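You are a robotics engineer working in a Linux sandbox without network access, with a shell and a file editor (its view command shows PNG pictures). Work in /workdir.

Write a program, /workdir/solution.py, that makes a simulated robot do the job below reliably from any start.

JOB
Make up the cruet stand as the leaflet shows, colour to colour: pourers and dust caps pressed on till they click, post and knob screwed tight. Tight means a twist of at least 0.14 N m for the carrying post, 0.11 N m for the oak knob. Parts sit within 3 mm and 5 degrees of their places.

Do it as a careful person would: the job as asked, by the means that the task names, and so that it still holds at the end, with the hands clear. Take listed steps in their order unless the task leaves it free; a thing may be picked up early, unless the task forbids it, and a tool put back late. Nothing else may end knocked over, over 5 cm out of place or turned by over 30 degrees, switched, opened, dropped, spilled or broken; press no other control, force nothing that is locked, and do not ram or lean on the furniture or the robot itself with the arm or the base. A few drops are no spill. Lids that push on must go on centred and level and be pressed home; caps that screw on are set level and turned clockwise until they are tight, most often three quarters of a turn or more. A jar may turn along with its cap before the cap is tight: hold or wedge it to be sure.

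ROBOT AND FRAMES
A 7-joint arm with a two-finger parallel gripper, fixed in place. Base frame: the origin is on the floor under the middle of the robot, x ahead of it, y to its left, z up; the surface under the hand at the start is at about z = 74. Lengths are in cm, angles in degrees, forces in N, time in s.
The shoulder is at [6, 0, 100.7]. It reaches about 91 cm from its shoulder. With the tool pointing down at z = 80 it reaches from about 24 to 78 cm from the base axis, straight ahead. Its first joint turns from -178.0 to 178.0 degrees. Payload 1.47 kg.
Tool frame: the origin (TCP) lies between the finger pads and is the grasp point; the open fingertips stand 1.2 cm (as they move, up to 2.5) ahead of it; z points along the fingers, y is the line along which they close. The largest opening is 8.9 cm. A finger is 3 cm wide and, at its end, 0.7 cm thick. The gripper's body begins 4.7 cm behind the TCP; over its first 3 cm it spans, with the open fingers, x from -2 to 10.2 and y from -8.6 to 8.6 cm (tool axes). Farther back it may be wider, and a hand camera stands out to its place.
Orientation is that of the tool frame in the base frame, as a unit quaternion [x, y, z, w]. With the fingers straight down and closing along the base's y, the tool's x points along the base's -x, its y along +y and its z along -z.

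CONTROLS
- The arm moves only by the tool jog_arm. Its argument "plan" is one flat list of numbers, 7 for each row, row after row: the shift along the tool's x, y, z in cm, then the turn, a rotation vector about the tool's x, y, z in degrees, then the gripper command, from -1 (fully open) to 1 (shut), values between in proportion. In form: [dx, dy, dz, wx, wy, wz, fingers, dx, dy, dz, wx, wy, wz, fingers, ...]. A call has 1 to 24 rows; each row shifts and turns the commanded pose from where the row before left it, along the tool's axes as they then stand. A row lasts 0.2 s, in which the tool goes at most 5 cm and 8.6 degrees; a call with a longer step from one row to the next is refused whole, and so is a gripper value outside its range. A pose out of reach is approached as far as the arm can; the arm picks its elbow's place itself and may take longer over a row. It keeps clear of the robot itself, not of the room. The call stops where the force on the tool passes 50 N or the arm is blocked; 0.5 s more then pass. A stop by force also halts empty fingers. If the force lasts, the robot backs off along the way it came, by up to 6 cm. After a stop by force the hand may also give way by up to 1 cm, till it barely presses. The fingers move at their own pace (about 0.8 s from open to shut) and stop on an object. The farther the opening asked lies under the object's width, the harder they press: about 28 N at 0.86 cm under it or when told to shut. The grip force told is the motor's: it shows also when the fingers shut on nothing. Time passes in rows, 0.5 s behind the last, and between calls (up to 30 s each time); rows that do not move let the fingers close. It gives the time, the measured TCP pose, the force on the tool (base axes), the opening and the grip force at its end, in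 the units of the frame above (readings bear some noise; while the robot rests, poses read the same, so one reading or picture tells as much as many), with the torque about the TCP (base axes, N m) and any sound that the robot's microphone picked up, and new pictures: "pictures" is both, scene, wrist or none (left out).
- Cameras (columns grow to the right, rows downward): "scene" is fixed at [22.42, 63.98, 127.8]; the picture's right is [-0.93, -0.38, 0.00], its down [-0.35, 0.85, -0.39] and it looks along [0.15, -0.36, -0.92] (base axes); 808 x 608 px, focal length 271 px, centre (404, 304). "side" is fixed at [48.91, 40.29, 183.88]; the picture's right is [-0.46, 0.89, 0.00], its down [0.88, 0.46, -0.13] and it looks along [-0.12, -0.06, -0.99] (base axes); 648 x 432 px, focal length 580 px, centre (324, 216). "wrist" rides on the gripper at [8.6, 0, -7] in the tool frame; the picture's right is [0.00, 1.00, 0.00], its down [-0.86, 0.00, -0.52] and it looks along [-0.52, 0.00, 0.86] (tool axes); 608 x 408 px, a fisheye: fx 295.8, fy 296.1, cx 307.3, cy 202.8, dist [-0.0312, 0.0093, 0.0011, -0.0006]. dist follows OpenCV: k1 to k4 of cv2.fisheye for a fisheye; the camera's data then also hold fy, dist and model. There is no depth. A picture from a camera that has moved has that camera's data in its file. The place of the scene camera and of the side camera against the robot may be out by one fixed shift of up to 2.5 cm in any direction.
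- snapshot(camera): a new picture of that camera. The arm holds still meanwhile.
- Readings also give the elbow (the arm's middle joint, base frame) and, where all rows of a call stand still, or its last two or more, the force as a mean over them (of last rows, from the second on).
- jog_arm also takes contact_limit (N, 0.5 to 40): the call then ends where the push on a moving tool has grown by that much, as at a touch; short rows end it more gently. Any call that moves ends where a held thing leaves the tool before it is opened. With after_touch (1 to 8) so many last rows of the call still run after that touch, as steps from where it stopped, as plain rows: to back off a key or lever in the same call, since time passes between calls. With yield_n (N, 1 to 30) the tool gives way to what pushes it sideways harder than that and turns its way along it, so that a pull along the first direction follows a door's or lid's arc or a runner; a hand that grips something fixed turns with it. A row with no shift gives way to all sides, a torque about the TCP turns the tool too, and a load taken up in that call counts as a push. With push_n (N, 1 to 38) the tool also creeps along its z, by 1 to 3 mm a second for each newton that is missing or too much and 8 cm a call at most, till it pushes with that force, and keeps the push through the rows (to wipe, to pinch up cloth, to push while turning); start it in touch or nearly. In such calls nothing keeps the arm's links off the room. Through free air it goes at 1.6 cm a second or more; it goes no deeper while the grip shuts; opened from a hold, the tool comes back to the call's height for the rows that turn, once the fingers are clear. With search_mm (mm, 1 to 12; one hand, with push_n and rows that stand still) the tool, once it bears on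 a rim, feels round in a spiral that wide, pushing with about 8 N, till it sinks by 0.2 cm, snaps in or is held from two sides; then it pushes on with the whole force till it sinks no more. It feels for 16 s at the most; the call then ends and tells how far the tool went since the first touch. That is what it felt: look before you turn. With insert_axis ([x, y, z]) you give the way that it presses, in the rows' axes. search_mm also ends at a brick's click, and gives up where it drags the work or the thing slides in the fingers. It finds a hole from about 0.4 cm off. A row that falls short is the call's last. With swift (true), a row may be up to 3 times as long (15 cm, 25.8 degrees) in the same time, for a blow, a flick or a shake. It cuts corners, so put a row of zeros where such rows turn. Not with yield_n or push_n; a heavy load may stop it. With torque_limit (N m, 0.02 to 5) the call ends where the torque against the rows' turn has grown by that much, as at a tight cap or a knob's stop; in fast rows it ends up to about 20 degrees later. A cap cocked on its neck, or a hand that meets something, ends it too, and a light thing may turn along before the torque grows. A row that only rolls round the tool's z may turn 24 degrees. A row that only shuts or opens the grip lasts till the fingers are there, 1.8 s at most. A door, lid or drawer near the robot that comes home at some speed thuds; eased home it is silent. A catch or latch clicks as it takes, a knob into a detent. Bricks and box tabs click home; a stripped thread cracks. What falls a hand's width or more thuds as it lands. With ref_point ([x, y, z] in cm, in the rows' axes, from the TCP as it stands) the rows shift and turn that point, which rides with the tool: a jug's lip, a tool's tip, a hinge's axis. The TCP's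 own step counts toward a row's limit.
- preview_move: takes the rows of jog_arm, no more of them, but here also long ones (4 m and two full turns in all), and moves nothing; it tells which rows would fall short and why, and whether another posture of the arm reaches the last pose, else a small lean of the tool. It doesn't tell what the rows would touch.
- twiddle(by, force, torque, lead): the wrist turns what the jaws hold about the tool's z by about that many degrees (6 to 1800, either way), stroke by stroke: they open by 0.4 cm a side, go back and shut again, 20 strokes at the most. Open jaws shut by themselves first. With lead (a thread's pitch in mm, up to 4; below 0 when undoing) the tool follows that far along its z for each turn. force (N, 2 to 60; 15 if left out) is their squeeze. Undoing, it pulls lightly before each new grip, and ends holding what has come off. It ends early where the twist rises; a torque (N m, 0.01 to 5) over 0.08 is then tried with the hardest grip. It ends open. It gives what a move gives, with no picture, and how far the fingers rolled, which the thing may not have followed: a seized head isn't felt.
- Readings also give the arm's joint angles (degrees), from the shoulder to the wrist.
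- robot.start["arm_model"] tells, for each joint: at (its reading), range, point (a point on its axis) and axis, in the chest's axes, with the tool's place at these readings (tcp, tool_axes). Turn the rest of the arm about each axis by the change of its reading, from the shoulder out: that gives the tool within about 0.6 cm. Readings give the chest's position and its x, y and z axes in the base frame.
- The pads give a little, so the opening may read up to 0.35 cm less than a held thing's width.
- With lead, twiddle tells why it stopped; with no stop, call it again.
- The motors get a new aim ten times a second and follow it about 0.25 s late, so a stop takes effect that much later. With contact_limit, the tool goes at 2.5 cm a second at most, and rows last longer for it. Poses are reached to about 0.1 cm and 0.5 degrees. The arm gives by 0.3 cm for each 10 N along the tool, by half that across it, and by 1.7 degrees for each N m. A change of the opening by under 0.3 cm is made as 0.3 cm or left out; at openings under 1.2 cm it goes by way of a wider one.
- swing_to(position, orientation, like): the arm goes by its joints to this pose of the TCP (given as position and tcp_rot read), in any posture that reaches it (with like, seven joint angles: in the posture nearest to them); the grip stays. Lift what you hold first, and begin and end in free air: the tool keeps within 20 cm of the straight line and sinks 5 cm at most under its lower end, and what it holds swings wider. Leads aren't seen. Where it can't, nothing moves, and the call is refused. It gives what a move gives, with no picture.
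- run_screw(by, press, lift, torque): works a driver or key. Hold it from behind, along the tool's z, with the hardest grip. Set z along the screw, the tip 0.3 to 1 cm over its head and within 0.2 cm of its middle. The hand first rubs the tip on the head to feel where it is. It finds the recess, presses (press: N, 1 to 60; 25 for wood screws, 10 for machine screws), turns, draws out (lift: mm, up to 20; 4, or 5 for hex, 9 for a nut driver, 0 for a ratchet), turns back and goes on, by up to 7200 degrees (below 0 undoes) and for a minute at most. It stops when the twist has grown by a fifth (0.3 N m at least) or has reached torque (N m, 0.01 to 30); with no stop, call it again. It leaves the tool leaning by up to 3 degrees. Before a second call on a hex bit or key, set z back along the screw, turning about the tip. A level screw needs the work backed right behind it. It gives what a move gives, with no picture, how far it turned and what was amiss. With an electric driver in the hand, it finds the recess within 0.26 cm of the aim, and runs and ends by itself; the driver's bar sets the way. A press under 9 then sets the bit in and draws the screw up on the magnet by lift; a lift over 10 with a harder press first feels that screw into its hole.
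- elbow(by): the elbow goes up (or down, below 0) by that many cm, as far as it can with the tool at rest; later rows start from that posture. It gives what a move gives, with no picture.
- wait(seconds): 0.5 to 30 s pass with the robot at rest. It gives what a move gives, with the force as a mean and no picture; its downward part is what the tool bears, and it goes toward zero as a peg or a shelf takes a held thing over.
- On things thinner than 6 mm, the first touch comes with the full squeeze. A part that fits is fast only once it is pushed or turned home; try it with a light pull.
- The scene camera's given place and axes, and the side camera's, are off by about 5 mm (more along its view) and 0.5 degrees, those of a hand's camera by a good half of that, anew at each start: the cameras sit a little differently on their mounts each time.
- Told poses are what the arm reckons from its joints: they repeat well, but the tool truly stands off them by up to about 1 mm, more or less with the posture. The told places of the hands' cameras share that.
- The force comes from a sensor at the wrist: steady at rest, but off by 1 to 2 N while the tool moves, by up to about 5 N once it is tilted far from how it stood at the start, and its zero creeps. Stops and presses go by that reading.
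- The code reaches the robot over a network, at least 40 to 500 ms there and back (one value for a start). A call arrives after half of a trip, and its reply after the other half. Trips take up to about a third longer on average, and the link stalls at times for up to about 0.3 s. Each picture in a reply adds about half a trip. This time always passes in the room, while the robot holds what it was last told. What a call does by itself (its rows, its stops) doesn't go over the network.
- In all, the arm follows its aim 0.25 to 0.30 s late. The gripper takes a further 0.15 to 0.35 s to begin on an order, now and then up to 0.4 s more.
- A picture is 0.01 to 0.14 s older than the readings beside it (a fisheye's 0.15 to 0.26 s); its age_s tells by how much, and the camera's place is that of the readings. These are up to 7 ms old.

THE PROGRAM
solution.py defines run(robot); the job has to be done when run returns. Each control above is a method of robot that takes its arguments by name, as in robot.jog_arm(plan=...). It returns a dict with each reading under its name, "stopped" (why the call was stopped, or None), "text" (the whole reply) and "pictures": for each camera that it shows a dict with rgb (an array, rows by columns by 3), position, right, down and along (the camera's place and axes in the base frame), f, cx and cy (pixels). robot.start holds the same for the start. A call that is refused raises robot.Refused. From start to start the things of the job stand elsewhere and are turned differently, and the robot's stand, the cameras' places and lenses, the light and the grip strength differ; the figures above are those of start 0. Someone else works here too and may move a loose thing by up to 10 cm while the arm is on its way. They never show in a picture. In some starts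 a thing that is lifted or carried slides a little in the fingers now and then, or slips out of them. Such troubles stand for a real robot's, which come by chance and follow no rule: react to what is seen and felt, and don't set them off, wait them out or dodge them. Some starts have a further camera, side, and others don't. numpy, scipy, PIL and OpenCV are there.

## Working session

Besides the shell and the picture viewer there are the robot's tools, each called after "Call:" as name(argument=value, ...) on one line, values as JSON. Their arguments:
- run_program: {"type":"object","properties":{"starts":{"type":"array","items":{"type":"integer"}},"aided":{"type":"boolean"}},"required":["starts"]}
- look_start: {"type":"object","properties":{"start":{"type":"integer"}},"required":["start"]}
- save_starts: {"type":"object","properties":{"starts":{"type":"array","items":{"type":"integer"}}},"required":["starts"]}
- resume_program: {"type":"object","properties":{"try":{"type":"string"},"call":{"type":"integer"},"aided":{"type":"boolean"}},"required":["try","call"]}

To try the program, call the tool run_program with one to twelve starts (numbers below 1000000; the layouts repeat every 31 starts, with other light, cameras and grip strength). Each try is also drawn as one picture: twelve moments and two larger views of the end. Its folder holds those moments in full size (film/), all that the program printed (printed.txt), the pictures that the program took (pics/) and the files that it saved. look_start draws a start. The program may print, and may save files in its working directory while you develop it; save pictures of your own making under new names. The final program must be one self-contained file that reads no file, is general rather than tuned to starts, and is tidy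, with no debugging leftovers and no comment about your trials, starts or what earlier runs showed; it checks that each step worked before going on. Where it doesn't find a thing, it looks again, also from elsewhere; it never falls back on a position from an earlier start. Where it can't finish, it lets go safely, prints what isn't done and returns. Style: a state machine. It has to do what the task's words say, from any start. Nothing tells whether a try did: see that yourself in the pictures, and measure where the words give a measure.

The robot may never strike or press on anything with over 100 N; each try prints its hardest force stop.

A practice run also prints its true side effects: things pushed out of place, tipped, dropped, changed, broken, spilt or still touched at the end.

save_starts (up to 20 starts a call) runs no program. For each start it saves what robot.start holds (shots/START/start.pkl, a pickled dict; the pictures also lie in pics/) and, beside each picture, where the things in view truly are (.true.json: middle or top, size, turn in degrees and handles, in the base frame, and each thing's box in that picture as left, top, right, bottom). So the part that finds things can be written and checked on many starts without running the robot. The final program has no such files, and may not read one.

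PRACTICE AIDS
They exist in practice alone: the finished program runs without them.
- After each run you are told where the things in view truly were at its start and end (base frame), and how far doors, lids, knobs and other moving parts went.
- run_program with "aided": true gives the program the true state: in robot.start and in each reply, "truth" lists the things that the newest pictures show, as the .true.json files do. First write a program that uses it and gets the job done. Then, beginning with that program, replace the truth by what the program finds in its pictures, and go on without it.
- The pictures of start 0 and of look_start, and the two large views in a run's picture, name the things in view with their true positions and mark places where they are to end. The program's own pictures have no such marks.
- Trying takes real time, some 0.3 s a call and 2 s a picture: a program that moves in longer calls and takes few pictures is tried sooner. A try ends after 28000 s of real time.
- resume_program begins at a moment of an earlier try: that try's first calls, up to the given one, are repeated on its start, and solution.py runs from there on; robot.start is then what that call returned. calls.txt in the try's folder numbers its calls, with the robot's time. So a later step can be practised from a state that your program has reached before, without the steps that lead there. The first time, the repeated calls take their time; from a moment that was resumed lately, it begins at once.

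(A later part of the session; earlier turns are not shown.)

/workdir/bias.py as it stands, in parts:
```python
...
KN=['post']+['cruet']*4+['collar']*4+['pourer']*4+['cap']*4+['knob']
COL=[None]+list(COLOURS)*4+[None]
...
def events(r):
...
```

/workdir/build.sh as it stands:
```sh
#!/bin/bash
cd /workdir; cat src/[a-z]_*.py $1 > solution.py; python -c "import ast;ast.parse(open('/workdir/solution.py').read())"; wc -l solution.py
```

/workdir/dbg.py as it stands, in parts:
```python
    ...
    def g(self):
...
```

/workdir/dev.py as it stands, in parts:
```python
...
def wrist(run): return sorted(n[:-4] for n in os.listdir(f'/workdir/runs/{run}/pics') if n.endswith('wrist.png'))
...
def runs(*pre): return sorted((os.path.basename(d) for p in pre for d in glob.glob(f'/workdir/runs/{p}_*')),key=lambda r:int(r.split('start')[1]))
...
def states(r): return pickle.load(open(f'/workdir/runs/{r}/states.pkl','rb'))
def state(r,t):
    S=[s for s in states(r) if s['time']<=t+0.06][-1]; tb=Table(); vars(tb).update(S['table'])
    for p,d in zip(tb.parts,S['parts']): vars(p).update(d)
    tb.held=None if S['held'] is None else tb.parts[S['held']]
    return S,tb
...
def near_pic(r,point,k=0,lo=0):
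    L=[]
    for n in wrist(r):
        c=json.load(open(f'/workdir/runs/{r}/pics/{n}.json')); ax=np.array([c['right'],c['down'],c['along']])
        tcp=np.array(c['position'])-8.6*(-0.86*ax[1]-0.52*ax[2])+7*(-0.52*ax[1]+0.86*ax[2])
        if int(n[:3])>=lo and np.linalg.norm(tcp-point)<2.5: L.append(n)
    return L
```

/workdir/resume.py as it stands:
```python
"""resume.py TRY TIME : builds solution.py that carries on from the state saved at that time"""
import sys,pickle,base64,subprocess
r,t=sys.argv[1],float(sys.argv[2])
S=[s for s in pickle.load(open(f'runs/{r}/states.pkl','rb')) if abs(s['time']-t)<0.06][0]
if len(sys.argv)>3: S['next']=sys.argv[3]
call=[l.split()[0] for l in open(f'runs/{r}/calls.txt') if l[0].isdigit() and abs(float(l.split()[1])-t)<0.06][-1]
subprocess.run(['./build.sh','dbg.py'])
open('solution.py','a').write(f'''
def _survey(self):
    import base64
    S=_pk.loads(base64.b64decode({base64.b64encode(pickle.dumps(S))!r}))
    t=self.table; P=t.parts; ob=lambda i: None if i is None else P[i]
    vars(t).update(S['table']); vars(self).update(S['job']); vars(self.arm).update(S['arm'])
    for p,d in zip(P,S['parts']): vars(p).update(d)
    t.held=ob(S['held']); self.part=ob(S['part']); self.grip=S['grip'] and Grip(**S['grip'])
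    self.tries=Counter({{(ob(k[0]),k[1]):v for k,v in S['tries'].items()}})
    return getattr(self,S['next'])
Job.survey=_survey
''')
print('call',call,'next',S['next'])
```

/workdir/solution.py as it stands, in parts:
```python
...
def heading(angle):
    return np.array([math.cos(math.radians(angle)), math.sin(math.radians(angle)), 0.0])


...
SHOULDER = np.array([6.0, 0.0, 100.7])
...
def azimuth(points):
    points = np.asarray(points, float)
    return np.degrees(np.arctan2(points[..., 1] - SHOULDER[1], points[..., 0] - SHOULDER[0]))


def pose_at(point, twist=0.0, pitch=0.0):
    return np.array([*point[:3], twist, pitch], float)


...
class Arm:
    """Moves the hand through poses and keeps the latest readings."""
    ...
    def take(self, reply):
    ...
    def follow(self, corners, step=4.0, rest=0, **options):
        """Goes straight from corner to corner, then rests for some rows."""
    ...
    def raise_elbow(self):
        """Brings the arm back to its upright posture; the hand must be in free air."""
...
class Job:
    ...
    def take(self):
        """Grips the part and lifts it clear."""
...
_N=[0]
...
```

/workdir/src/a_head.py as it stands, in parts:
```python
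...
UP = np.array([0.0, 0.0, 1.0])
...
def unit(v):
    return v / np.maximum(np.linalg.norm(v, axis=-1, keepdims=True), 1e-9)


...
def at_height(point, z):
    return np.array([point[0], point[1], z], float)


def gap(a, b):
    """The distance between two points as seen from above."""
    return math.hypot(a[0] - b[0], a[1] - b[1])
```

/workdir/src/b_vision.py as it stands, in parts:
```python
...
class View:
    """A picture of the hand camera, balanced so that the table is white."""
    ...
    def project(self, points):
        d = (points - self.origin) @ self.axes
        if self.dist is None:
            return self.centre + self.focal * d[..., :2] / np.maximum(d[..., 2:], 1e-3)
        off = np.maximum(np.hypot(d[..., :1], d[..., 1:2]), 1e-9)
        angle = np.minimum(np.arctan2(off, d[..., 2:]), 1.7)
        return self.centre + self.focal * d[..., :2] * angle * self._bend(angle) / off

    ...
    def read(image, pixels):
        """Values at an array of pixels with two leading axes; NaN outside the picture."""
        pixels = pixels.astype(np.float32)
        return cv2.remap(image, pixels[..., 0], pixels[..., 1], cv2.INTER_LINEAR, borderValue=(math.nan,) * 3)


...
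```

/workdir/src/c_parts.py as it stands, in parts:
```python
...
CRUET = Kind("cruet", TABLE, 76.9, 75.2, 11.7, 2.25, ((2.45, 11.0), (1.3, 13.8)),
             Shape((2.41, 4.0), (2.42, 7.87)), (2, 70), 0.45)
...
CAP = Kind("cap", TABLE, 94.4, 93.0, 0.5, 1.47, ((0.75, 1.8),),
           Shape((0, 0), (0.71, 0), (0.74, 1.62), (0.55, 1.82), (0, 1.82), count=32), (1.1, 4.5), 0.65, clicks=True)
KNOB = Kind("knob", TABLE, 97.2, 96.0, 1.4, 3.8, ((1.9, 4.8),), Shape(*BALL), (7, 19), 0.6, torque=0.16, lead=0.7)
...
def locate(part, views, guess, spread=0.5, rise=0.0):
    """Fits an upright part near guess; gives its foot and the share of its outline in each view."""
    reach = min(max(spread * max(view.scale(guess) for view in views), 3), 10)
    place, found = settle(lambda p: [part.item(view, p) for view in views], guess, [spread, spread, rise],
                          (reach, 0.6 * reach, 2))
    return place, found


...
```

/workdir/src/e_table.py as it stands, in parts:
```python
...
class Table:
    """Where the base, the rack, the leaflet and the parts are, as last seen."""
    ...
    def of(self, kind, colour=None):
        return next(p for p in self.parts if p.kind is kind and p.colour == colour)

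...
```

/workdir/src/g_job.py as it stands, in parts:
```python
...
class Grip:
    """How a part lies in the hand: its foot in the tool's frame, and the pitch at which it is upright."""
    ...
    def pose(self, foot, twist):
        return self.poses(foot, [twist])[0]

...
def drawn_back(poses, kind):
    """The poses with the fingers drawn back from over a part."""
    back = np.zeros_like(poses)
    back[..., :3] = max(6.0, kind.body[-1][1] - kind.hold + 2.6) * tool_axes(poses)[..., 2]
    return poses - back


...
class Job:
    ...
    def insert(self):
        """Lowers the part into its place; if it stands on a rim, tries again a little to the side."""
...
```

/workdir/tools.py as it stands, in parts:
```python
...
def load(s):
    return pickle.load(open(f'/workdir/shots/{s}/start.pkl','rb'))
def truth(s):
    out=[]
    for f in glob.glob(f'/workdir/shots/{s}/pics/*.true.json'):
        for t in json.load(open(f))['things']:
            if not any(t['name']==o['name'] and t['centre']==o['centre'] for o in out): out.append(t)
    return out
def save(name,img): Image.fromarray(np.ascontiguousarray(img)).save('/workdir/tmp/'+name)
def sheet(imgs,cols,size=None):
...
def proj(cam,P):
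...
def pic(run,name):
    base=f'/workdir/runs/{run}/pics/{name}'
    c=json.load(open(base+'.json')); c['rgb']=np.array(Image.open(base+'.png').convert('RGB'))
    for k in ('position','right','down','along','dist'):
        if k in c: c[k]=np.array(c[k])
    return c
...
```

View /workdir/tmp/a.png

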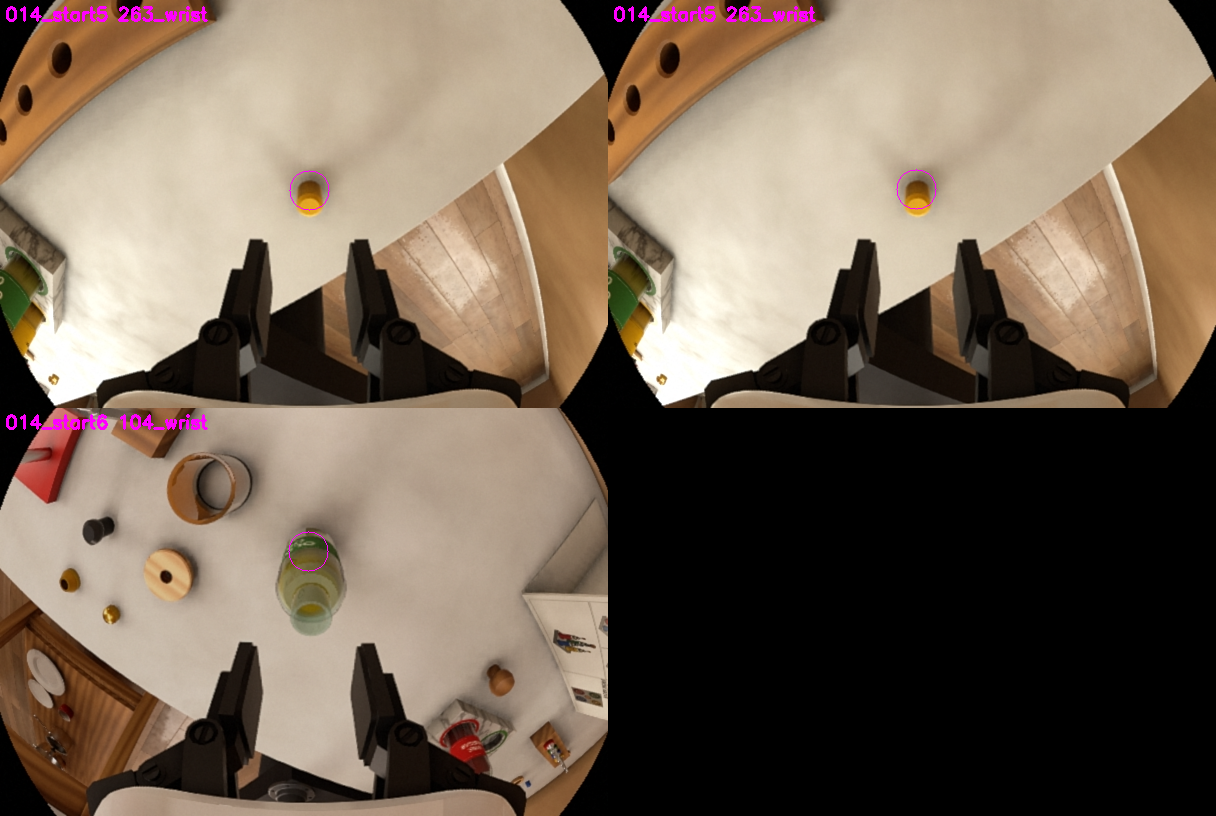

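```bash
cd /workdir && cat > tmp/s.py <<'E'
import sys; sys.path.insert(0,'/workdir')
from bias import *
r='014_start6'; last=None
for s in states(r):
    f=s['parts'][4]['foot']
    if f is None or last is None or gap(f,last)>0.05: print(round(s['time']),s['next'],f)
    last=f
    if s['time']>320: break
# hue and saturation of parts in their approach pictures
for r in runs('013','014'):
    out=[]
    for ev,s,err,l in events(r):
        i=s['part']
        if ev!='approach>take' or (KN[i],COL[i]) not in (('cap','yellow'),('pourer','yellow'),('knob',None),('collar','red')): continue
        tb=Table(); p=tb.parts[i]; foot=s['parts'][i]['foot']; g=Grip(**s['grip'])
        N=near_pic(r,drawn_back(g.pose(foot,s['job']['twist']),p.kind)[:3])
        v=View(pic(r,N[-1]),s['arm']['fix']); sh=p.kind.shape
        d=unit(at_height(v.origin-foot,0)); rr=sh.radius
        side=foot+d*rr+sh.middle*UP; top=foot+sh.profile[:,1].max()*UP+d*rr*(0.3 if p.kind in(CAP,KNOB) else 0.88)
        q=v.project(np.array([[side,top]])); h,sa,va=[v.read(m,q)[0] for m in (v.hue,v.saturation,v.value)]
        out.append(f"{p.kind.name} {h[0]:.0f}/{sa[0]:.2f}/{va[0]:.2f} {h[1]:.0f}/{sa[1]:.2f}/{va[1]:.2f} ({locate(p,[v],foot)[1][0]:.2f})")
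    print(r[4:],' | '.join(out))
E
python tmp/s.py
```

```text
54 choose [-35.28502868  55.54666016  74.        ]
283 search None
310 choose [-35.26737331  55.58268634  74.        ]
315 take [-35.18054769  55.68303436  74.        ]
start0 collar 26/0.64/0.34 29/0.45/0.90 (0.84) | pourer 33/0.95/0.49 40/0.91/0.58 (0.46) | cap 37/0.80/0.49 43/0.78/1.05 (0.76) | knob 26/0.70/0.41 29/0.59/0.69 (0.70)
start1 collar 25/0.71/0.26 30/0.43/0.93 (0.81) | pourer 36/0.92/0.60 42/0.72/0.66 (0.41) | cap 35/0.76/0.53 44/0.92/1.06 (0.77)
start2 collar 26/0.78/0.33 30/0.47/0.93 (0.86) | pourer 25/0.96/0.34 40/0.95/0.65 (0.54) | cap 35/0.86/0.51 43/0.83/1.06 (0.68) | knob 28/0.66/0.53 28/0.65/0.58 (0.72)
start4 collar 26/0.79/0.31 28/0.37/0.90 (0.77) | pourer 38/0.89/0.65 38/0.89/0.45 (0.50) | cap 34/0.83/0.49 44/0.88/1.08 (0.72) | knob 27/0.66/0.50 28/0.57/0.70 (0.69)
start5 collar 27/0.59/0.32 29/0.47/0.91 (0.86) | pourer 38/0.88/0.70 38/0.62/0.57 (0.45) | cap 36/0.87/0.53 44/0.80/1.07 (0.71) | knob 25/0.71/0.37 28/0.60/0.68 (0.75)
start6 collar 27/0.67/0.39 31/0.53/0.90 (0.82) | pourer 20/1.00/0.27 40/0.96/0.62 (0.45) | cap 37/0.89/0.53 43/0.82/0.99 (0.70) | knob 24/0.73/0.33 27/0.54/0.69 (0.80)
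start7 collar 26/0.69/0.33 30/0.43/0.90 (0.84) | pourer 35/0.93/0.52 39/0.87/0.53 (0.50) | cap 36/0.87/0.50 43/0.69/1.07 (0.65) | knob 26/0.61/0.43 28/0.60/0.64 (0.86)
start8 collar 29/0.72/0.37 30/0.50/0.84 (0.85) | pourer 25/0.98/0.34 38/0.98/0.54 (0.52) | cap 36/0.83/0.55 43/0.82/1.08 (0.82) | knob 27/0.68/0.45 25/0.53/0.66 (0.77)
```

```bash
cd /workdir && cat > tmp/s.py <<'E'
import sys; sys.path.insert(0,'/workdir')
from dev import *
r='014_start6'
for n in wrist(r):
    if 78<=int(n[:3])<=106:
        c=pic(r,n); tcp=c['position']-8.6*(-0.86*c['down']-0.52*c['along'])+7*(-0.52*c['down']+0.86*c['along']); print(n,tcp.round(1),end='; ')
S,tb=state(r,283.0); p=tb.of(CRUET,'green')
print(tb.leaflet,tb.sides)
E
python tmp/s.py; grep -E '^(7[0-9]|8[0-5]) ' runs/014_start6/calls.txt | tr '\n' ';'
```

```text
082_wrist [ 9.1 40.7 93.2]; 087_wrist [ 9.1 40.7 95.4]; 088_wrist [-13.6  42.   95. ]; 091_wrist [  3.7  45.9 108. ]; 093_wrist [-19.6  38.  108.1]; 096_wrist [-19.6  38.  108.1]; 099_wrist [  9.1  34.8 107.9]; 102_wrist [ 28.1  27.2 108.1]; 103_wrist [ 28.4  40.1 108. ]; 104_wrist [-35.1  55.2  94.5]; (array([ 7.44999301, 67.12346535, 74.        ]), np.float64(85.0454450429084)) (np.float64(-58.30156496460147), np.float64(54.09621638341149))
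70 294.6 s jog_arm;71 296.4 s elbow;72 297.5 s jog_arm;73 299.4 s elbow;74 302.5 s jog_arm;75 304.9 s swing_to;76 307.4 s jog_arm;77 309.9 s jog_arm;78 315.3 s jog_arm;79 319.2 s jog_arm;80 320.9 s jog_arm;81 322.4 s jog_arm;82 327.8 s jog_arm;83 329.8 s jog_arm;84 331.1 s jog_arm;85 332.4 s jog_arm;
```

```bash
cd /workdir && grep -E ' (279|28[0-9]|29[0-9])\.[0-9] s' runs/014_start6/calls.txt | tr '\n' ';'; python resume.py 014_start6 279.3; cat >> solution.py <<'E'
_jog=Arm.jog
def _j(self,rows,**o):
    if _N[0]<1 and len(rows)>4:
        print(self.joints, self.pose)
        print(self.robot.preview_move(plan=[float(v) for row in rows[:24] for v in (*row,0)])['text'])
    x=_jog(self,rows,**o); print(self.reply['text'][:900]); raise SystemExit
Arm.jog=_j
E
```

```text
65 279.3 s jog_arm;66 283.1 s jog_arm;67 286.7 s jog_arm;68 289.0 s jog_arm;69 291.0 s swing_to;70 294.6 s jog_arm;71 296.4 s elbow;72 297.5 s jog_arm;73 299.4 s elbow;1205 solution.py
call 65 next choose
```

Call:
resume_program(try="014_start6", call=65)

```text
start 6: the program ran to its end; ended at 283 s after 2 calls; force stops 0; side effects: none; picture: runs/015_start6/film.png
truly, at the start (base frame, cm): marble cruet base middle [4.0, 44.7, 76.1], turned -81.0 degrees; olive oil cruet middle [-35.2, 55.5, 80.9], turned -106.0 degrees; cork drip collar middle [26.1, 29.5, 74.5], turned -179.0 degrees; sunflower oil cruet middle [-14.8, 59.6, 80.9], turned -13.0 degrees; cork drip collar middle [33.2, 36.4, 74.5], turned -112.0 degrees; wine vinegar cruet middle [-11.1, 41.8, 80.9], turned 51.0 degrees; cork drip collar middle [52.6, 57.6, 74.5], turned 126.0 degrees; rice vinegar cruet middle [-15.5, 29.2, 80.9], turned 47.0 degrees; cork drip collar middle [42.6, 43.7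, 74.5], turned -122.0 degrees; carrying post middle [44.6, 56.6, 84.7], turned -92.0 degrees; green pourer middle [30.3, 57.1, 79.0], turned -2.0 degrees; green dust cap middle [50.0, 32.8, 74.9], turned 84.0 degrees; yellow pourer middle [39.3, 56.8, 79.0], turned -2.0 degrees; yellow dust cap middle [3.3, 31.8, 74.9], turned -62.0 degrees; red pourer middle [25.8, 57.3, 79.0], turned -2.0 degrees; red dust cap middle [22.2, 34.0, 74.9], turned 92.0 degrees
truly, at the end (base frame, cm): marble cruet base middle [4.0, 44.7, 76.1], turned -81.0 degrees; olive oil cruet middle [-35.2, 55.5, 80.9], turned -106.0 degrees; cork drip collar middle [26.1, 29.5, 74.5], turned -179.0 degrees; sunflower oil cruet middle [9.3, 40.7, 82.1], turned -36.0 degrees; cork drip collar middle [33.2, 36.4, 74.5], turned -112.0 degrees; wine vinegar cruet middle [-1.4, 48.5, 82.1], turned 38.0 degrees; cork drip collar middle [52.6, 57.6, 74.5], turned 126.0 degrees; rice vinegar cruet middle [-0.1, 39.2, 82.1], turned 10.0 degrees; cork drip collar middle [42.6, 43.7, 74.5], turned -122.0 degrees; carrying post middle [4.0, 44.7, 87.0], turned -56.0 degrees; green pourer middle [30.3, 57.1, 79.0], turned -2.0 degrees; green dust cap middle [50.0, 32.8, 74.9], turned 84.0 degrees; yellow pourer middle [39.3, 56.8, 79.0], turned -2.0 degrees; yellow dust cap middle [3.3, 31.8, 74.9], turned -62.0 degrees; red pourer middle [25.8, 57.3, 79.0], turned -2.0 degrees; red dust cap middle [22.2, 34.0, 74.9], turned 92.0 degrees
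[ 83.6 -10.7   1.8 130.7   0.2  59.9 -20.1] [  9.24  40.76  95.36 -19.98  -0.02]
would fall short: row 8, 9, 10, 11, 12, 13 (row 8: the arm would meet the robot's body; short by 3.3 cm and 1.0 degrees; another posture of the arm reaches the last pose)
time: 282.5
position: [-13.52, 42.06, 94.99]
tcp_rot: [0.442, 0.897, 0.008, -0.012]
ft_force: [-0.4, 0.6, 0.2]
torque: [-0.09, -0.06, 0.0]
width: 4.03
gripper_force: 0.0
joint angles: [154.6, -1.6, -39.4, 121.6, -1.0, 58.0, -11.9]
elbow: [4.49, 4.4, 130.11]
out of reach, approached as far as the arm can: row 8 (row 8: the arm would meet the robot's body; short by 3.3 cm and 1.0 degrees)
joints allow a turn about the tool's z of: [180.0, -160.0]
chest position: [-0.01, 0.01, 100.69]
chest axes: [[1.0, 0.0, 0.0], [0.0, 1.0, 0.0], [0.0, 0.0, 1.0]]
```

```bash
cd /workdir && cat src/[a-f]_*.py > solution.py && cat >> solution.py <<'E'
np.set_printoptions(suppress=True,linewidth=200,precision=0)
def run(robot):
    arm=Arm(robot)
    def P(az,r,z,tw=0,p=0): return pose_at(at_height(SHOULDER+r*heading(az),z),tw,p)
    def go(t,pose):
        arm.follow([pose],4.5,rest=2); k=[k for k in arm.reply if 'reach' in k]
        print(t,pose,'->',arm.pose,arm.joints,[arm.reply[x] for x in k])
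    def swing(like):
        try: arm.take(robot.swing_to(position=arm.reply['position'],orientation=arm.reply['tcp_rot'],like=[float(x) for x in like])); print('  swing',np.array(like),'->',arm.joints)
        except robot.Refused as e: print('  swing',np.array(like),'refused',str(e)[:200])
    go('up',P(azimuth(arm.pose),40,112,arm.pose[3])); go('mid',P(90,46,110)); arm.raise_elbow(); print(arm.joints)
    for az in (105,115,125,135,145):
        go('az',P(az,46,110)); j=arm.joints; swing([az,j[1],0,j[3],0,j[5],0])
    print(list(arm.reply))
    j=arm.joints; swing([100,j[1],40,j[3],0,j[5],0])
    go('back',P(90,46,110)); arm.raise_elbow()
    for tw in (0,50,90,130):
        for p in (0,65,0,-40,0): go('pitch',P(90,48,108,tw,p))
E
```

```text
(no output)
```

Call:
run_program(starts=[6], aided=true)

```text
start 6: the program ran to its end; ended at 82 s after 37 calls; force stops 0; side effects: none; picture: runs/016_start6/film.png
truly, at the start (base frame, cm): marble cruet base middle [4.0, 44.7, 76.1], turned -81.0 degrees; olive oil cruet middle [-35.2, 55.5, 80.9], turned -106.0 degrees; cork drip collar middle [26.1, 29.5, 74.5], turned -179.0 degrees; sunflower oil cruet middle [-14.8, 59.6, 80.9], turned -13.0 degrees; cork drip collar middle [33.2, 36.4, 74.5], turned -112.0 degrees; wine vinegar cruet middle [-11.1, 41.8, 80.9], turned 51.0 degrees; cork drip collar middle [52.6, 57.6, 74.5], turned 126.0 degrees; rice vinegar cruet middle [-15.5, 29.2, 80.9], turned 47.0 degrees; cork drip collar middle [42.6, 43.7, 74.5], turned -122.0 degrees; carrying post middle [44.6, 56.6, 84.7], turned -92.0 degrees; green pourer middle [30.3, 57.1, 79.0], turned -2.0 degrees; green dust cap middle [50.0, 32.8, 74.9], turned 84.0 degrees; yellow pourer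 middle [39.3, 56.8, 79.0], turned -2.0 degrees; yellow dust cap middle [3.3, 31.8, 74.9], turned -62.0 degrees; red pourer middle [25.8, 57.3, 79.0], turned -2.0 degrees; red dust cap middle [22.2, 34.0, 74.9], turned 92.0 degrees
truly, at the end (base frame, cm): marble cruet base middle [4.0, 44.7, 76.1], turned -81.0 degrees; olive oil cruet middle [-35.2, 55.5, 80.9], turned -106.0 degrees; cork drip collar middle [26.1, 29.5, 74.5], turned -179.0 degrees; sunflower oil cruet middle [-14.8, 59.6, 80.9], turned -13.0 degrees; cork drip collar middle [33.2, 36.4, 74.5], turned -112.0 degrees; wine vinegar cruet middle [-11.1, 41.8, 80.9], turned 51.0 degrees; cork drip collar middle [52.6, 57.6, 74.5], turned 126.0 degrees; rice vinegar cruet middle [-15.5, 29.2, 80.9], turned 47.0 degrees; cork drip collar middle [42.6, 43.7, 74.5], turned -122.0 degrees; carrying post middle [44.6, 56.6, 84.7], turned -92.0 degrees; green pourer middle [30.3, 57.1, 79.0], turned -2.0 degrees; green dust cap middle [50.0, 32.8, 74.9], turned 84.0 degrees; yellow pourer middle [39.3, 56.8, 79.0], turned -2.0 degrees; yellow dust cap middle [3.3, 31.8, 74.9], turned -62.0 degrees; red pourer middle [25.8, 57.3, 79.0], turned -2.0 degrees; red dust cap middle [22.2, 34.0, 74.9], turned 92.0 degrees
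e', 'position', 'tcp_rot', 'ft_force', 'torque', 'width', 'gripper_force', 'joint angles', 'elbow', 'out of reach, approached as far as the arm can', "joints allow a turn about the tool's z of", 'chest position', 'chest axes', 'truth', 'pictures']
  swing [100.  -5.  40.  99.   0.  84.   0.] refused it found no way there; nothing moved
back [  6.  46. 110.   0.   0.] -> [  6.  46. 110.  -0.  -0.] [136.  -4. -44.  98.  -3.  85.   2.] []
pitch [  6.  48. 108.   0.   0.] -> [  6.  48. 108.   0.  -0.] [90.  0. -0. 98.  0. 82.  0.] []
pitch [  6.  48. 108.   0.  65.] -> [  6.  48. 108.  -0.  65.] [ 91. -25.  -0. 159.   2. -18.  -2.] []
pitch [  6.  48. 108.   0.   0.] -> [  6.  48. 108.  -0.   0.] [87.  0.  3. 98.  0. 82. -0.] []
pitch [  6.  48. 108.   0. -40.] -> [  6.  48. 108.   0. -36.] [ 89.  47.   4.  29.  -2. 140.   2.] ['row 6 (row 6: the arm is stretched; short by 0.0 cm and 3.0 degrees)']
pitch [  6.  48. 108.   0.   0.] -> [  6.  48. 108.   0.  -0.] [85.  0.  5. 98. -0. 82.  0.] []
pitch [  6.  48. 108.  50.   0.] -> [  6.  48. 108.  50.  -0.] [83.  0.  7. 98.  0. 82. 50.] []
pitch [  6.  48. 108.  50.  65.] -> [  6.  48. 108.  50.  65.] [ 82. -17.  26. 134. -69.  56. 109.] []
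pitch [  6.  48. 108.  50.   0.] -> [  6.  48. 108.  50.   0.] [84.  0.  6. 98. -0. 82. 50.] []
pitch [  6.  48. 108.  50. -40.] -> [  6.  48. 108.  50. -40.] [ 75.  28.   2.  64.  26. 119.  43.] []
pitch [  6.  48. 108.  50.   0.] -> [  6.  48. 108.  50.  -0.] [86.  0.  4. 98.  0. 82. 50.] []
pitch [  6.  48. 108.  90.   0.] -> [  6.  48. 108.  90.   0.] [85.  0.  5. 98. -0. 82. 90.] []
pitch [  6.  48. 108.  90.  65.] -> [  6.  48. 108.  90.  65.] [101.  14.  17.  99. -59. 105. 124.] []
pitch [  6.  48. 108.  90.   0.] -> [  6.  48. 108.  90.   0.] [81.  0.  9. 98. -0. 82. 90.] []
pitch [  6.  48. 108.  90. -40.] -> [  6.  48. 108.  90. -40.] [70.  5.  2. 98. 38. 91. 67.] []
pitch [  6.  48. 108.  90.   0.] -> [  6.  48. 108.  90.   0.] [79.  0. 11. 98. -0. 82. 90.] []
pitch [  6.  48. 108. 130.   0.] -> [  6.  48. 108. 130.  -0.] [ 78.  -0.  12.  98.  -0.  81. 130.] []
pitch [  6.  48. 108. 130.  65.] -> [  6.  48. 108. 130.  65.] [108.  48.   2.  45. -46. 140. 129.] []
pitch [  6.  48. 108. 130.   0.] -> [  6.  48. 108. 130.   0.] [ 83.   0.   7.  98.  -0.  82. 130.] []
pitch [  6.  48. 108. 130. -40.] -> [  6.  48. 108. 130. -40.] [ 80. -15.  -4. 124.  42.  58.  98.] []
pitch [  6.  48. 108. 130.   0.] -> [  6.  48. 108. 130.  -0.] [ 80.   0.  10.  98.   0.  81. 130.] []
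```

```bash
cd /workdir && head -16 runs/016_start6/printed.txt | cut -c1-260; python - <<'E'
from tools import *
np.set_printoptions(suppress=True,precision=2,linewidth=200)
m=load(0)['arm_model']; print({k:v for k,v in m.items() if k!='joints'} if isinstance(m,dict) else m)
for j in m['joints']: print(j)
E
```

```text
up [  40.   20.  112. -149.    0.] -> [  40.   20.  112. -149.   -0.] [  51.  -15.  -17.  107.   -4.   88. -145.] []
mid [  6.  46. 110.   0.   0.] -> [  6.  46. 110.  -0.   0.] [57. -4. 32. 99.  2. 84. -2.] []
[78. -4. 11. 99.  1. 84. -1.]
az [ -6.  44. 110.   0.   0.] -> [ -6.  44. 110.   0.   0.] [84. -4. 20. 99.  1. 84. -1.] []
  swing [105.  -4.   0.  99.   0.  84.   0.] -> [100.  -3.   5.  99.   0.  84.   0.]
az [-13.  42. 110.   0.   0.] -> [-13.  42. 110.   0.   0.] [103.  -4.  12.  99.   1.  84.  -0.] []
  swing [115.  -4.   0.  99.   0.  84.   0.] -> [103.  -4.  12.  99.   1.  84.  -0.]
az [-20.  38. 110.   0.   0.] -> [-16.  40. 110.   0.   0.] [166.  -5. -45.  99.  -4.  84.   3.] ["row 1 (row 1: the arm would meet the robot's body; short by 0.9 cm and 1.0 degrees)"]
  swing [125.  -5.   0.  99.   0.  84.   0.] refused it found no way there; nothing moved
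az [-27.  33. 110.   0.   0.] -> [-16.  40. 110.   0.   0.] [166.  -5. -44.  99.  -4.  84.   3.] ["row 1 (row 1: the arm would meet the robot's body; short by 4.3 cm and 5.0 degrees)"]
  swing [135.  -5.   0.  99.   0.  84.   0.] refused it found no way there; nothing moved
az [-32.  26. 110.   0.   0.] -> [-16.  40. 110.   0.   0.] [166.  -5. -44.  99.  -4.  84.   3.] ["row 1 (row 1: the arm would meet the robot's body; short by 4.1 cm and 5.0 degrees)"]
  swing [145.  -5.   0.  99.   0.  84.   0.] refused it found no way there; nothing moved
['stopped', 'text', 'time', 'position', 'tcp_rot', 'ft_force', 'torque', 'width', 'gripper_force', 'joint angles', 'elbow', 'out of reach, approached as far as the arm can', "joints allow a turn about the tool's z of", 'chest position', 'chest axes', 'truth', 
  swing [100.  -5.  40.  99.   0.  84.   0.] refused it found no way there; nothing moved
back [  6.  46. 110.   0.   0.] -> [  6.  46. 110.  -0.  -0.] [136.  -4. -44.  98.  -3.  85.   2.] []
{'at': [96.72, -38.91, -62.71, 122.55, -34.55, 79.86, -132.81], 'range': [[-175.0, 175.0], [-116.0, 118.0], [-175.0, 175.0], [-3.0, 181.0], [-175.0, 175.0], [-95.0, 178.0], [-175.0, 175.0]], 'point': [[6.0, 0.0, 0.0], [6.0, 0.0, 0.0], [8.15, -18.28, 22.8], [12.57, -15.87, 24.31], [39.48, 6.69, 24.57], [39.48, 6.69, 24.57], [44.65, 12.26, 14.87]], 'axis': [[0.0, 0.0, 1.0], [-0.9931, -0.117, 0.0], [0.0735, -0.6238, 0.7782], [-0.5362, 0.6332, 0.5582], [0.6693, 0.7219, -0.1759], [-0.7333, 0.6799, -0.0002], [0.0002, 0.0, -1.0]], 'slides': [False, False, False, False, False, False, False], 'tcp': [44.65, 12.26, -0.11], 'tool_axes': [[-1.0, 0.0004, -0.0002], [0.0004, 1.0, 0.0], [0.0002, 0.0, -1.0]]}Traceback (most recent call last):
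  File "<stdin>", line 4, in <module>
KeyError: 'joints'
```

```bash
cd /workdir && python - <<'E'
from tools import *
np.set_printoptions(suppress=True,precision=0,linewidth=200)
for s in (0,1,2,3,4,5,6,7,8,9,10,11,12):
    S=load(s); c=S['pictures']['scene']; b=[t for t in truth(s) if 'base' in t['name']][0]['centre']
    az=lambda p:round(float(np.degrees(np.arctan2(p[1],p[0]-6))))
    print(s,'cam',np.array(c['position']),az(c['position']),'base',az(b),'max az',max(az(t['centre']) for t in truth(s)),end=' | ')
S=load(6)
ims=[S['pictures'][k]['rgb'] for k in S['pictures']]
import os
F=sorted(glob.glob('runs/016_start6/film/*'))
ims+=[np.array(Image.open(f).convert('RGB')) for f in F[2:5]]
save('a.png',sheet(ims,3,(520,390)))
E
```

```text
0 cam [ 22.  64. 128.] 76 base 55 max az 88 | 1 cam [ 22.  50. 144.] 73 base 90 max az 113 | 2 cam [ 22.  64. 144.] 76 base 84 max az 117 | 3 cam [  6.  48. 128.] 90 base 13 max az 57 | 4 cam [  6.  50. 144.] 90 base 55 max az 88 | 5 cam [ 21.  64. 128.] 77 base 95 max az 123 | 6 cam [ 39.  49. 144.] 56 base 93 max az 127 | 7 cam [ 40.  63. 145.] 61 base 15 max az 41 | 8 cam [  5.  64. 144.] 90 base 83 max az 110 | 9 cam [ 39.  65. 144.] 63 base 94 max az 136 | 10 cam [  6.  50. 144.] 90 base 53 max az 94 | 11 cam [ 24.  49. 129.] 70 base 16 max az 54 | 12 cam [ 24.  65. 144.] 74 base 39 max az 67 | 
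```

View /workdir/tmp/a.png

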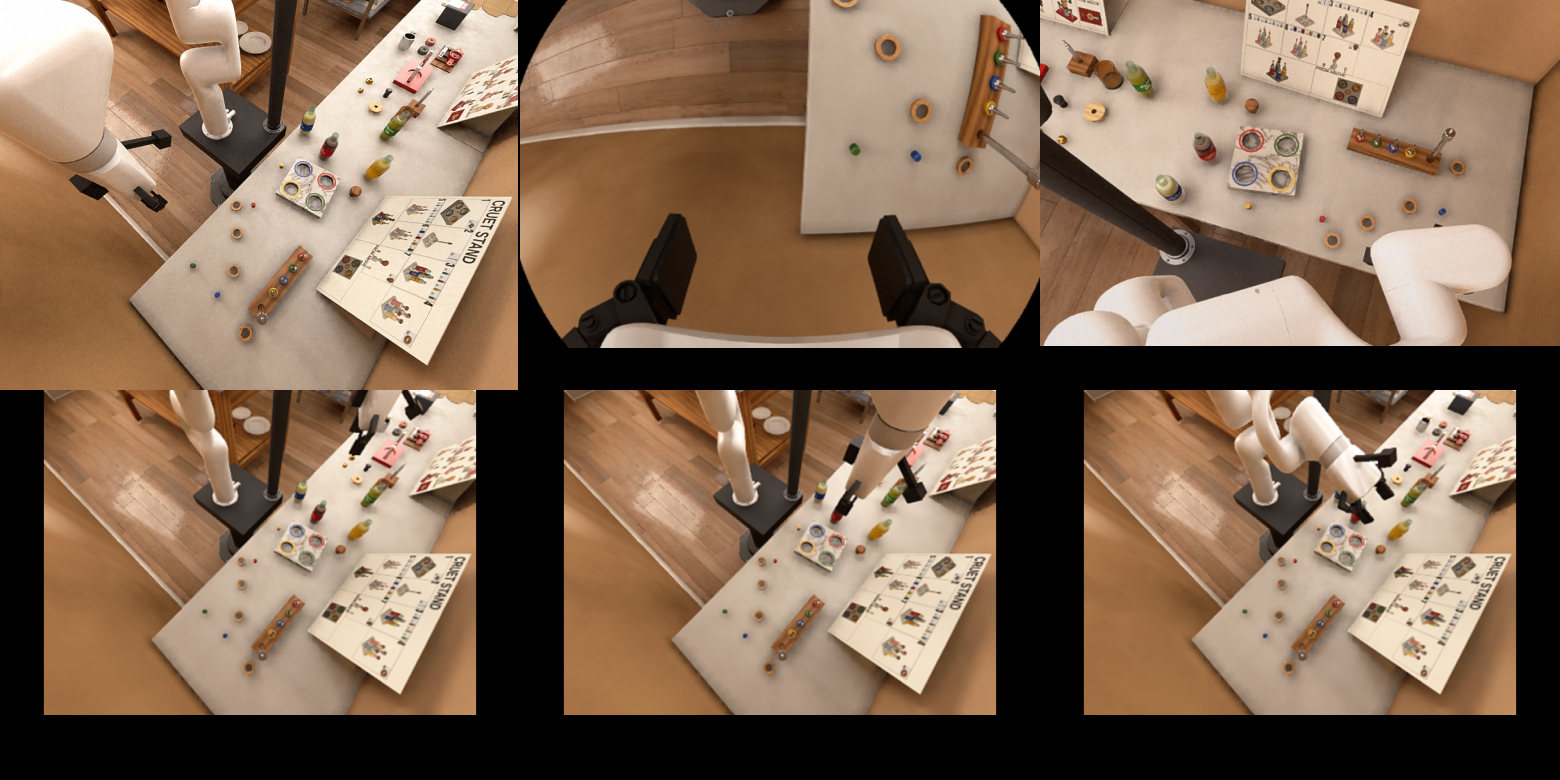

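```bash
cd /workdir && python - <<'E'
from tools import *
np.set_printoptions(suppress=True,precision=1,linewidth=200)
# vote for a dark vertical column in all fixed cameras
X,Y=np.meshgrid(np.arange(-35,10,0.25),np.arange(-5,35,0.25),indexing='ij')
for z in (85,100,112):
  acc=np.zeros(X.shape); n=np.zeros(X.shape)
  for s in range(31):
    for k,c in load(s)['pictures'].items():
        if k=='wrist': continue
        q=proj(c,np.stack([X,Y,np.full(X.shape,z)],-1)).astype(np.float32)
        g=cv2.remap(c['rgb'].max(2).astype(np.float32),q[...,0],q[...,1],1,borderValue=np.nan)
        ok=np.isfinite(g)&(g<250); acc+=ok&(g<75); n+=ok
  f=acc/np.maximum(n,1)*(n>8); m=f>0.8*f.max()
  print(z,f.max().round(2),X[m].mean().round(1),Y[m].mean().round(1),X[m].min(),X[m].max(),Y[m].min(),Y[m].max())
for s in range(31):
    T=truth(s); L=[(round(float(np.degrees(np.arctan2(t['centre'][1],t['centre'][0]-6)))),round(float(np.hypot(t['centre'][0]-6,t['centre'][1])))) for t in T]
    L=[l for l in L if l[0]>108]
    if L: print(s,L,end='; ')
E
grep -E 'cruet' runs/014_start6/log.txt runs/014_start5/log.txt | grep approach | cut -c1-130
```

```text
85 0.9 0.5 17.8 -15.25 9.75 9.25 24.25
100 0.94 -10.3 16.3 -14.75 -7.0 10.25 20.25
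112 0.87 -10.0 16.9 -25.75 -7.25 2.5 20.0
1 [(113, 58), (109, 41)]; 2 [(117, 49)]; 5 [(112, 60), (109, 35), (123, 58)]; 6 [(127, 69), (109, 63), (112, 45), (126, 36)]; 8 [(110, 64)]; 9 [(117, 67), (136, 60), (113, 47), (116, 40)]; 13 [(110, 64), (110, 52), (123, 54)]; 14 [(131, 60), (115, 47), (128, 47), (130, 72)]; 17 [(121, 71), (122, 48), (130, 63), (114, 57)]; 18 [(130, 41), (115, 48), (111, 56), (115, 65)]; 21 [(109, 71), (119, 39), (114, 47)]; 22 [(120, 53), (112, 34), (113, 62)]; 25 [(109, 51)]; 26 [(115, 69), (111, 61), (110, 34), (129, 47)]; runs/014_start6/log.txt:t203.8 approach>take cruet (red) q3 14 n1 pitch 0 twist -10.0 foot [-11.14  41.88  74.  ] err [ 0.04 -0.08
runs/014_start6/log.txt:t228.2 approach>take cruet (blue) q3 123 n1 pitch 0 twist 0.0 foot [-15.69  29.23  74.  ] err [ 0.19 -0.03
runs/014_start6/log.txt:t256.2 approach>take cruet (yellow) q3 10 n1 pitch 0 twist -20.0 foot [-14.9   59.68  74.  ] err [ 0.1  -0
runs/014_start6/log.txt:t283.1 approach>search cruet (green) q3 -30 n1 pitch 4 twist 0.0 foot None 
runs/014_start6/log.txt:t315.3 approach>take cruet (green) q3 20 n1 pitch 4 twist 0.0 foot [-35.18  55.68  74.  ] err [-0.02 -0.18
runs/014_start5/log.txt:t203.4 approach>take cruet (red) q3 26 n1 pitch 0 twist 0.0 foot [-26.04  48.83  74.  ] err [ 0.04 -0.13  
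runs/014_start5/log.txt:t228.6 approach>take cruet (blue) q3 11 n1 pitch 0 twist -10.0 foot [ 2.99 29.89 74.  ] err [ 0.11 -0.09  
runs/014_start5/log.txt:t251.8 approach>take cruet (yellow) q3 19 n1 pitch 0 twist 0.0 foot [-5.17 33.12 74.  ] err [ 0.07 -0.12  
runs/014_start5/log.txt:t275.1 approach>take cruet (green) q3 30 n1 pitch 0 twist -20.0 foot [-16.95  55.74  74.  ] err [ 0.05 -0.
```

```bash
cd /workdir && cat src/[a-f]_*.py > solution.py && cat >> solution.py <<'E'
np.set_printoptions(suppress=True,linewidth=200,precision=0)
def run(robot):
    arm=Arm(robot); L=open('log.txt','w')
    def pr(*x): L.write(' '.join(str(v) for v in x)+'\n'); L.flush()
    def P(az,r,z,tw=0,p=0): return pose_at(at_height(SHOULDER+r*heading(az),z),tw,p)
    def go(*a):
        pose=P(*a); arm.follow([pose],4.5,rest=2); k=[k for k in arm.reply if 'reach' in k]
        pr(a,'miss',round(float(np.linalg.norm(arm.pose-pose)),1),arm.joints,np.array(arm.reply['elbow']),*[arm.reply[x][6:70] for x in k])
    def swing(like):
        try: arm.take(robot.swing_to(position=arm.reply['position'],orientation=arm.reply['tcp_rot'],like=[float(x) for x in like])); pr('  swing',np.array(like),'->',arm.joints,np.array(arm.reply['elbow']))
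        except robot.Refused as e: pr('  swing',np.array(like),'refused',str(e)[:200])
    go(30,40,112,-140); go(90,46,110)
    for goal in ((136,60,102),(130,41,102),(126,35,102),(130,72,102),(145,50,102),(130,41,102,-60),(130,41,102,60),(125,46,108,0,35),(122,35,108,0,15)):
        j=arm.joints; swing([20,25,75,j[3],-25,j[5],0])
        go(*goal); go(90,46,110)
    go(90,60,100); go(40,50,100); go(20,40,100);go(90,46,110)
E
```

```text
(no output)
```

Call:
run_program(starts=[6], aided=true)

```text
start 6: the program ran to its end; ended at 114 s after 34 calls; force stops 0; side effects: none; picture: runs/017_start6/film.png
truly, at the start (base frame, cm): marble cruet base middle [4.0, 44.7, 76.1], turned -81.0 degrees; olive oil cruet middle [-35.2, 55.5, 80.9], turned -106.0 degrees; cork drip collar middle [26.1, 29.5, 74.5], turned -179.0 degrees; sunflower oil cruet middle [-14.8, 59.6, 80.9], turned -13.0 degrees; cork drip collar middle [33.2, 36.4, 74.5], turned -112.0 degrees; wine vinegar cruet middle [-11.1, 41.8, 80.9], turned 51.0 degrees; cork drip collar middle [52.6, 57.6, 74.5], turned 126.0 degrees; rice vinegar cruet middle [-15.5, 29.2, 80.9], turned 47.0 degrees; cork drip collar middle [42.6, 43.7, 74.5], turned -122.0 degrees; carrying post middle [44.6, 56.6, 84.7], turned -92.0 degrees; green pourer middle [30.3, 57.1, 79.0], turned -2.0 degrees; green dust cap middle [50.0, 32.8, 74.9], turned 84.0 degrees; yellow pourer middle [39.3, 56.8, 79.0], turned -2.0 degrees; yellow dust cap middle [3.3, 31.8, 74.9], turned -62.0 degrees; red pourer middle [25.8, 57.3, 79.0], turned -2.0 degrees; red dust cap middle [22.2, 34.0, 74.9], turned 92.0 degrees
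truly, at the end (base frame, cm): marble cruet base middle [4.0, 44.7, 76.1], turned -81.0 degrees; olive oil cruet middle [-35.2, 55.5, 80.9], turned -106.0 degrees; cork drip collar middle [26.1, 29.5, 74.5], turned -179.0 degrees; sunflower oil cruet middle [-14.8, 59.6, 80.9], turned -13.0 degrees; cork drip collar middle [33.2, 36.4, 74.5], turned -112.0 degrees; wine vinegar cruet middle [-11.1, 41.8, 80.9], turned 51.0 degrees; cork drip collar middle [52.6, 57.6, 74.5], turned 126.0 degrees; rice vinegar cruet middle [-15.5, 29.2, 80.9], turned 47.0 degrees; cork drip collar middle [42.6, 43.7, 74.5], turned -122.0 degrees; carrying post middle [44.6, 56.6, 84.7], turned -92.0 degrees; green pourer middle [30.3, 57.1, 79.0], turned -2.0 degrees; green dust cap middle [50.0, 32.8, 74.9], turned 84.0 degrees; yellow pourer middle [39.3, 56.8, 79.0], turned -2.0 degrees; yellow dust cap middle [3.3, 31.8, 74.9], turned -62.0 degrees; red pourer middle [25.8, 57.3, 79.0], turned -2.0 degrees; red dust cap middle [22.2, 34.0, 74.9], turned 92.0 degrees
```

```bash
cd /workdir && cat runs/017_start6/log.txt | sed 's/  */ /g'
```

```text
(30, 40, 112, -140) miss 0.1 [ 50. -15. -17. 107. -4. 88. -136.] [ 5. -3. 130.]
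(90, 46, 110) miss 0.2 [57. -4. 32. 99. 2. 84. -1.] [ 5. 4. 130.]
 swing [ 20. 25. 75. 99. -25. 84. 0.] -> [45. -5. 43. 99. 3. 84. -2.] [ 4. 4. 130.]
(136, 60, 102) miss 0.2 [ 99. 37. 57. 73. -30. 86. 17.] [ -1. 19. 123.]
(90, 46, 110) miss 0.2 [41. -5. 47. 99. 4. 84. -3.] [ 4. 4. 130.]
 swing [ 20. 25. 75. 99. -25. 84. 0.] -> [41. -5. 47. 99. 4. 84. -3.] [ 4. 4. 130.]
(130, 41, 102) miss 0.3 [173. -17. -38. 122. -11. 72. 10.] [ 11. 3. 130.]
(90, 46, 110) miss 0.3 [138. -4. -46. 98. -3. 85. 3.] [ 7. 4. 130.]
 swing [ 20. 25. 75. 98. -25. 85. 0.] -> [43. -4. 45. 98. 3. 85. -3.] [ 4. 4. 130.]
(126, 35, 102) miss 3.0 [163. -30. -34. 130. -16. 77. 16.] [ 17. -0. 128.] (row 7: the arm would meet the robot's body; short by 3.0 cm and
(90, 46, 110) miss 0.2 [144. -6. -51. 99. -4. 85. 3.] [ 8. 4. 130.]
 swing [ 20. 25. 75. 99. -25. 85. 0.] -> [41. -6. 46. 99. 4. 84. -4.] [ 4. 3. 130.]
(130, 72, 102) miss 7.4 [118. 59. 44. 21. -38. 106. 7.] [-10. 22. 113.] (row 10: the arm is stretched; short by 3.0 cm and 2.0 degrees)
(90, 46, 110) miss 0.3 [43. -5. 44. 99. 3. 84. -3.] [ 4. 4. 130.]
 swing [ 20. 25. 75. 99. -25. 84. 0.] -> [43. -5. 44. 99. 3. 84. -3.] [ 4. 4. 130.]
(145, 50, 102) miss 18.5 [170. -13. -41. 113. -9. 77. 8.] [ 9. 3. 130.] (row 7: the arm would meet the robot's body; short by 2.1 cm and
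(90, 46, 110) miss 0.2 [134. -4. -42. 99. -3. 85. 2.] [ 7. 4. 130.]
 swing [ 20. 25. 75. 99. -25. 85. 0.] -> [43. -5. 45. 99. 3. 84. -3.] [ 4. 4. 130.]
(130, 41, 102, -60) miss 0.3 [173. -17. -38. 122. -11. 73. -50.] [ 11. 3. 130.]
(90, 46, 110) miss 0.2 [129. -4. -37. 99. -2. 84. 2.] [ 7. 4. 130.]
 swing [ 20. 25. 75. 99. -25. 84. 0.] -> [42. -5. 46. 99. 4. 84. -3.] [ 4. 4. 130.]
(130, 41, 102, 60) miss 2.1 [160. -15. -28. 122. -8. 72. 65.] [ 10. 1. 130.] (row 15: the arm would meet the robot's body; short by 1.0 cm a
(90, 46, 110) miss 0.1 [145. -6. -52. 99. -4. 85. 4.] [ 8. 4. 130.]
 swing [ 20. 25. 75. 99. -25. 85. 0.] -> [42. -5. 45. 99. 4. 84. -3.] [ 4. 4. 130.]
(125, 46, 108, 0, 35) miss 4.0 [165. -35. -36. 135. -33. 45. 24.] [ 20. -1. 127.] (row 11: the arm would meet the robot's body; short by 2.5 cm a
(90, 46, 110) miss 0.3 [146. -6. -53. 99. -5. 85. 4.] [ 8. 4. 130.]
 swing [ 20. 25. 75. 99. -25. 85. 0.] -> [40. -5. 47. 99. 4. 85. -3.] [ 4. 4. 130.]
(122, 35, 108, 0, 15) miss 2.4 [158. -41. -27. 133. -22. 73. 20.] [ 22. -4. 126.] (row 8: the arm would meet the robot's body; short by 2.1 cm and
(90, 46, 110) miss 0.1 [148. -6. -54. 99. -5. 85. 4.] [ 8. 4. 130.]
(90, 60, 100) miss 0.1 [126. 34. -52. 77. 26. 81. -15.] [ -2. 18. 123.]
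(40, 50, 100) miss 0.4 [109. 16. -76. 105. 17. 72. -13.] [ 8. 11. 128.]
(20, 40, 100) miss 0.3 [ 138. 27. -127. 126. 22. 72. -19.] [ 1. 10. 128.]
(90, 46, 110) miss 0.3 [ 114. 96. -163. 92. 106. 162. -51.] [ -5. 28. 102.]
```

```bash
cd /workdir && cat src/[a-f]_*.py > solution.py && cat >> solution.py <<'E'
np.set_printoptions(suppress=True,linewidth=200,precision=0)
def run(robot):
    arm=Arm(robot); L=open('log.txt','w')
    def pr(*x): L.write(' '.join(str(v) for v in x)+'\n'); L.flush()
    def P(az,r,z,tw=0,p=0): return pose_at(at_height(SHOULDER+r*heading(az),z),tw,p)
    def go(*a):
        pose=P(*a); arm.follow([pose],4.5,rest=2); k=[k for k in arm.reply if 'reach' in k]
        pr(a,'miss',round(float(np.linalg.norm(arm.pose-pose)),1),arm.joints,np.array(arm.reply['elbow']),*[arm.reply[x][6:50] for x in k])
    def swing(like):
        try: arm.take(robot.swing_to(position=arm.reply['position'],orientation=arm.reply['tcp_rot'],like=[float(x) for x in like])); pr('  swing',np.array(like),'->',arm.joints,np.array(arm.reply['elbow']))
        except robot.Refused as e: pr('  swing',np.array(like),'refused',str(e)[:200])
    go(30,40,112,-140); go(90,56,108)
    j=arm.joints; swing([90,20,0,j[3],0,j[5],0])
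    for goal in ((136,60,102),(130,41,102),(126,35,102),(130,72,96,0,8),(145,50,102),(130,41,102,-60),(130,41,102,60),(115,40,102)):
        j=arm.joints; swing([45,45,80,j[3],-45,j[5],10])
        go(*goal); go(90,45,102); go(90,56,108)
        j=arm.joints; swing([90,20,0,j[3],0,j[5],0])
E
```

```text
(no output)
```

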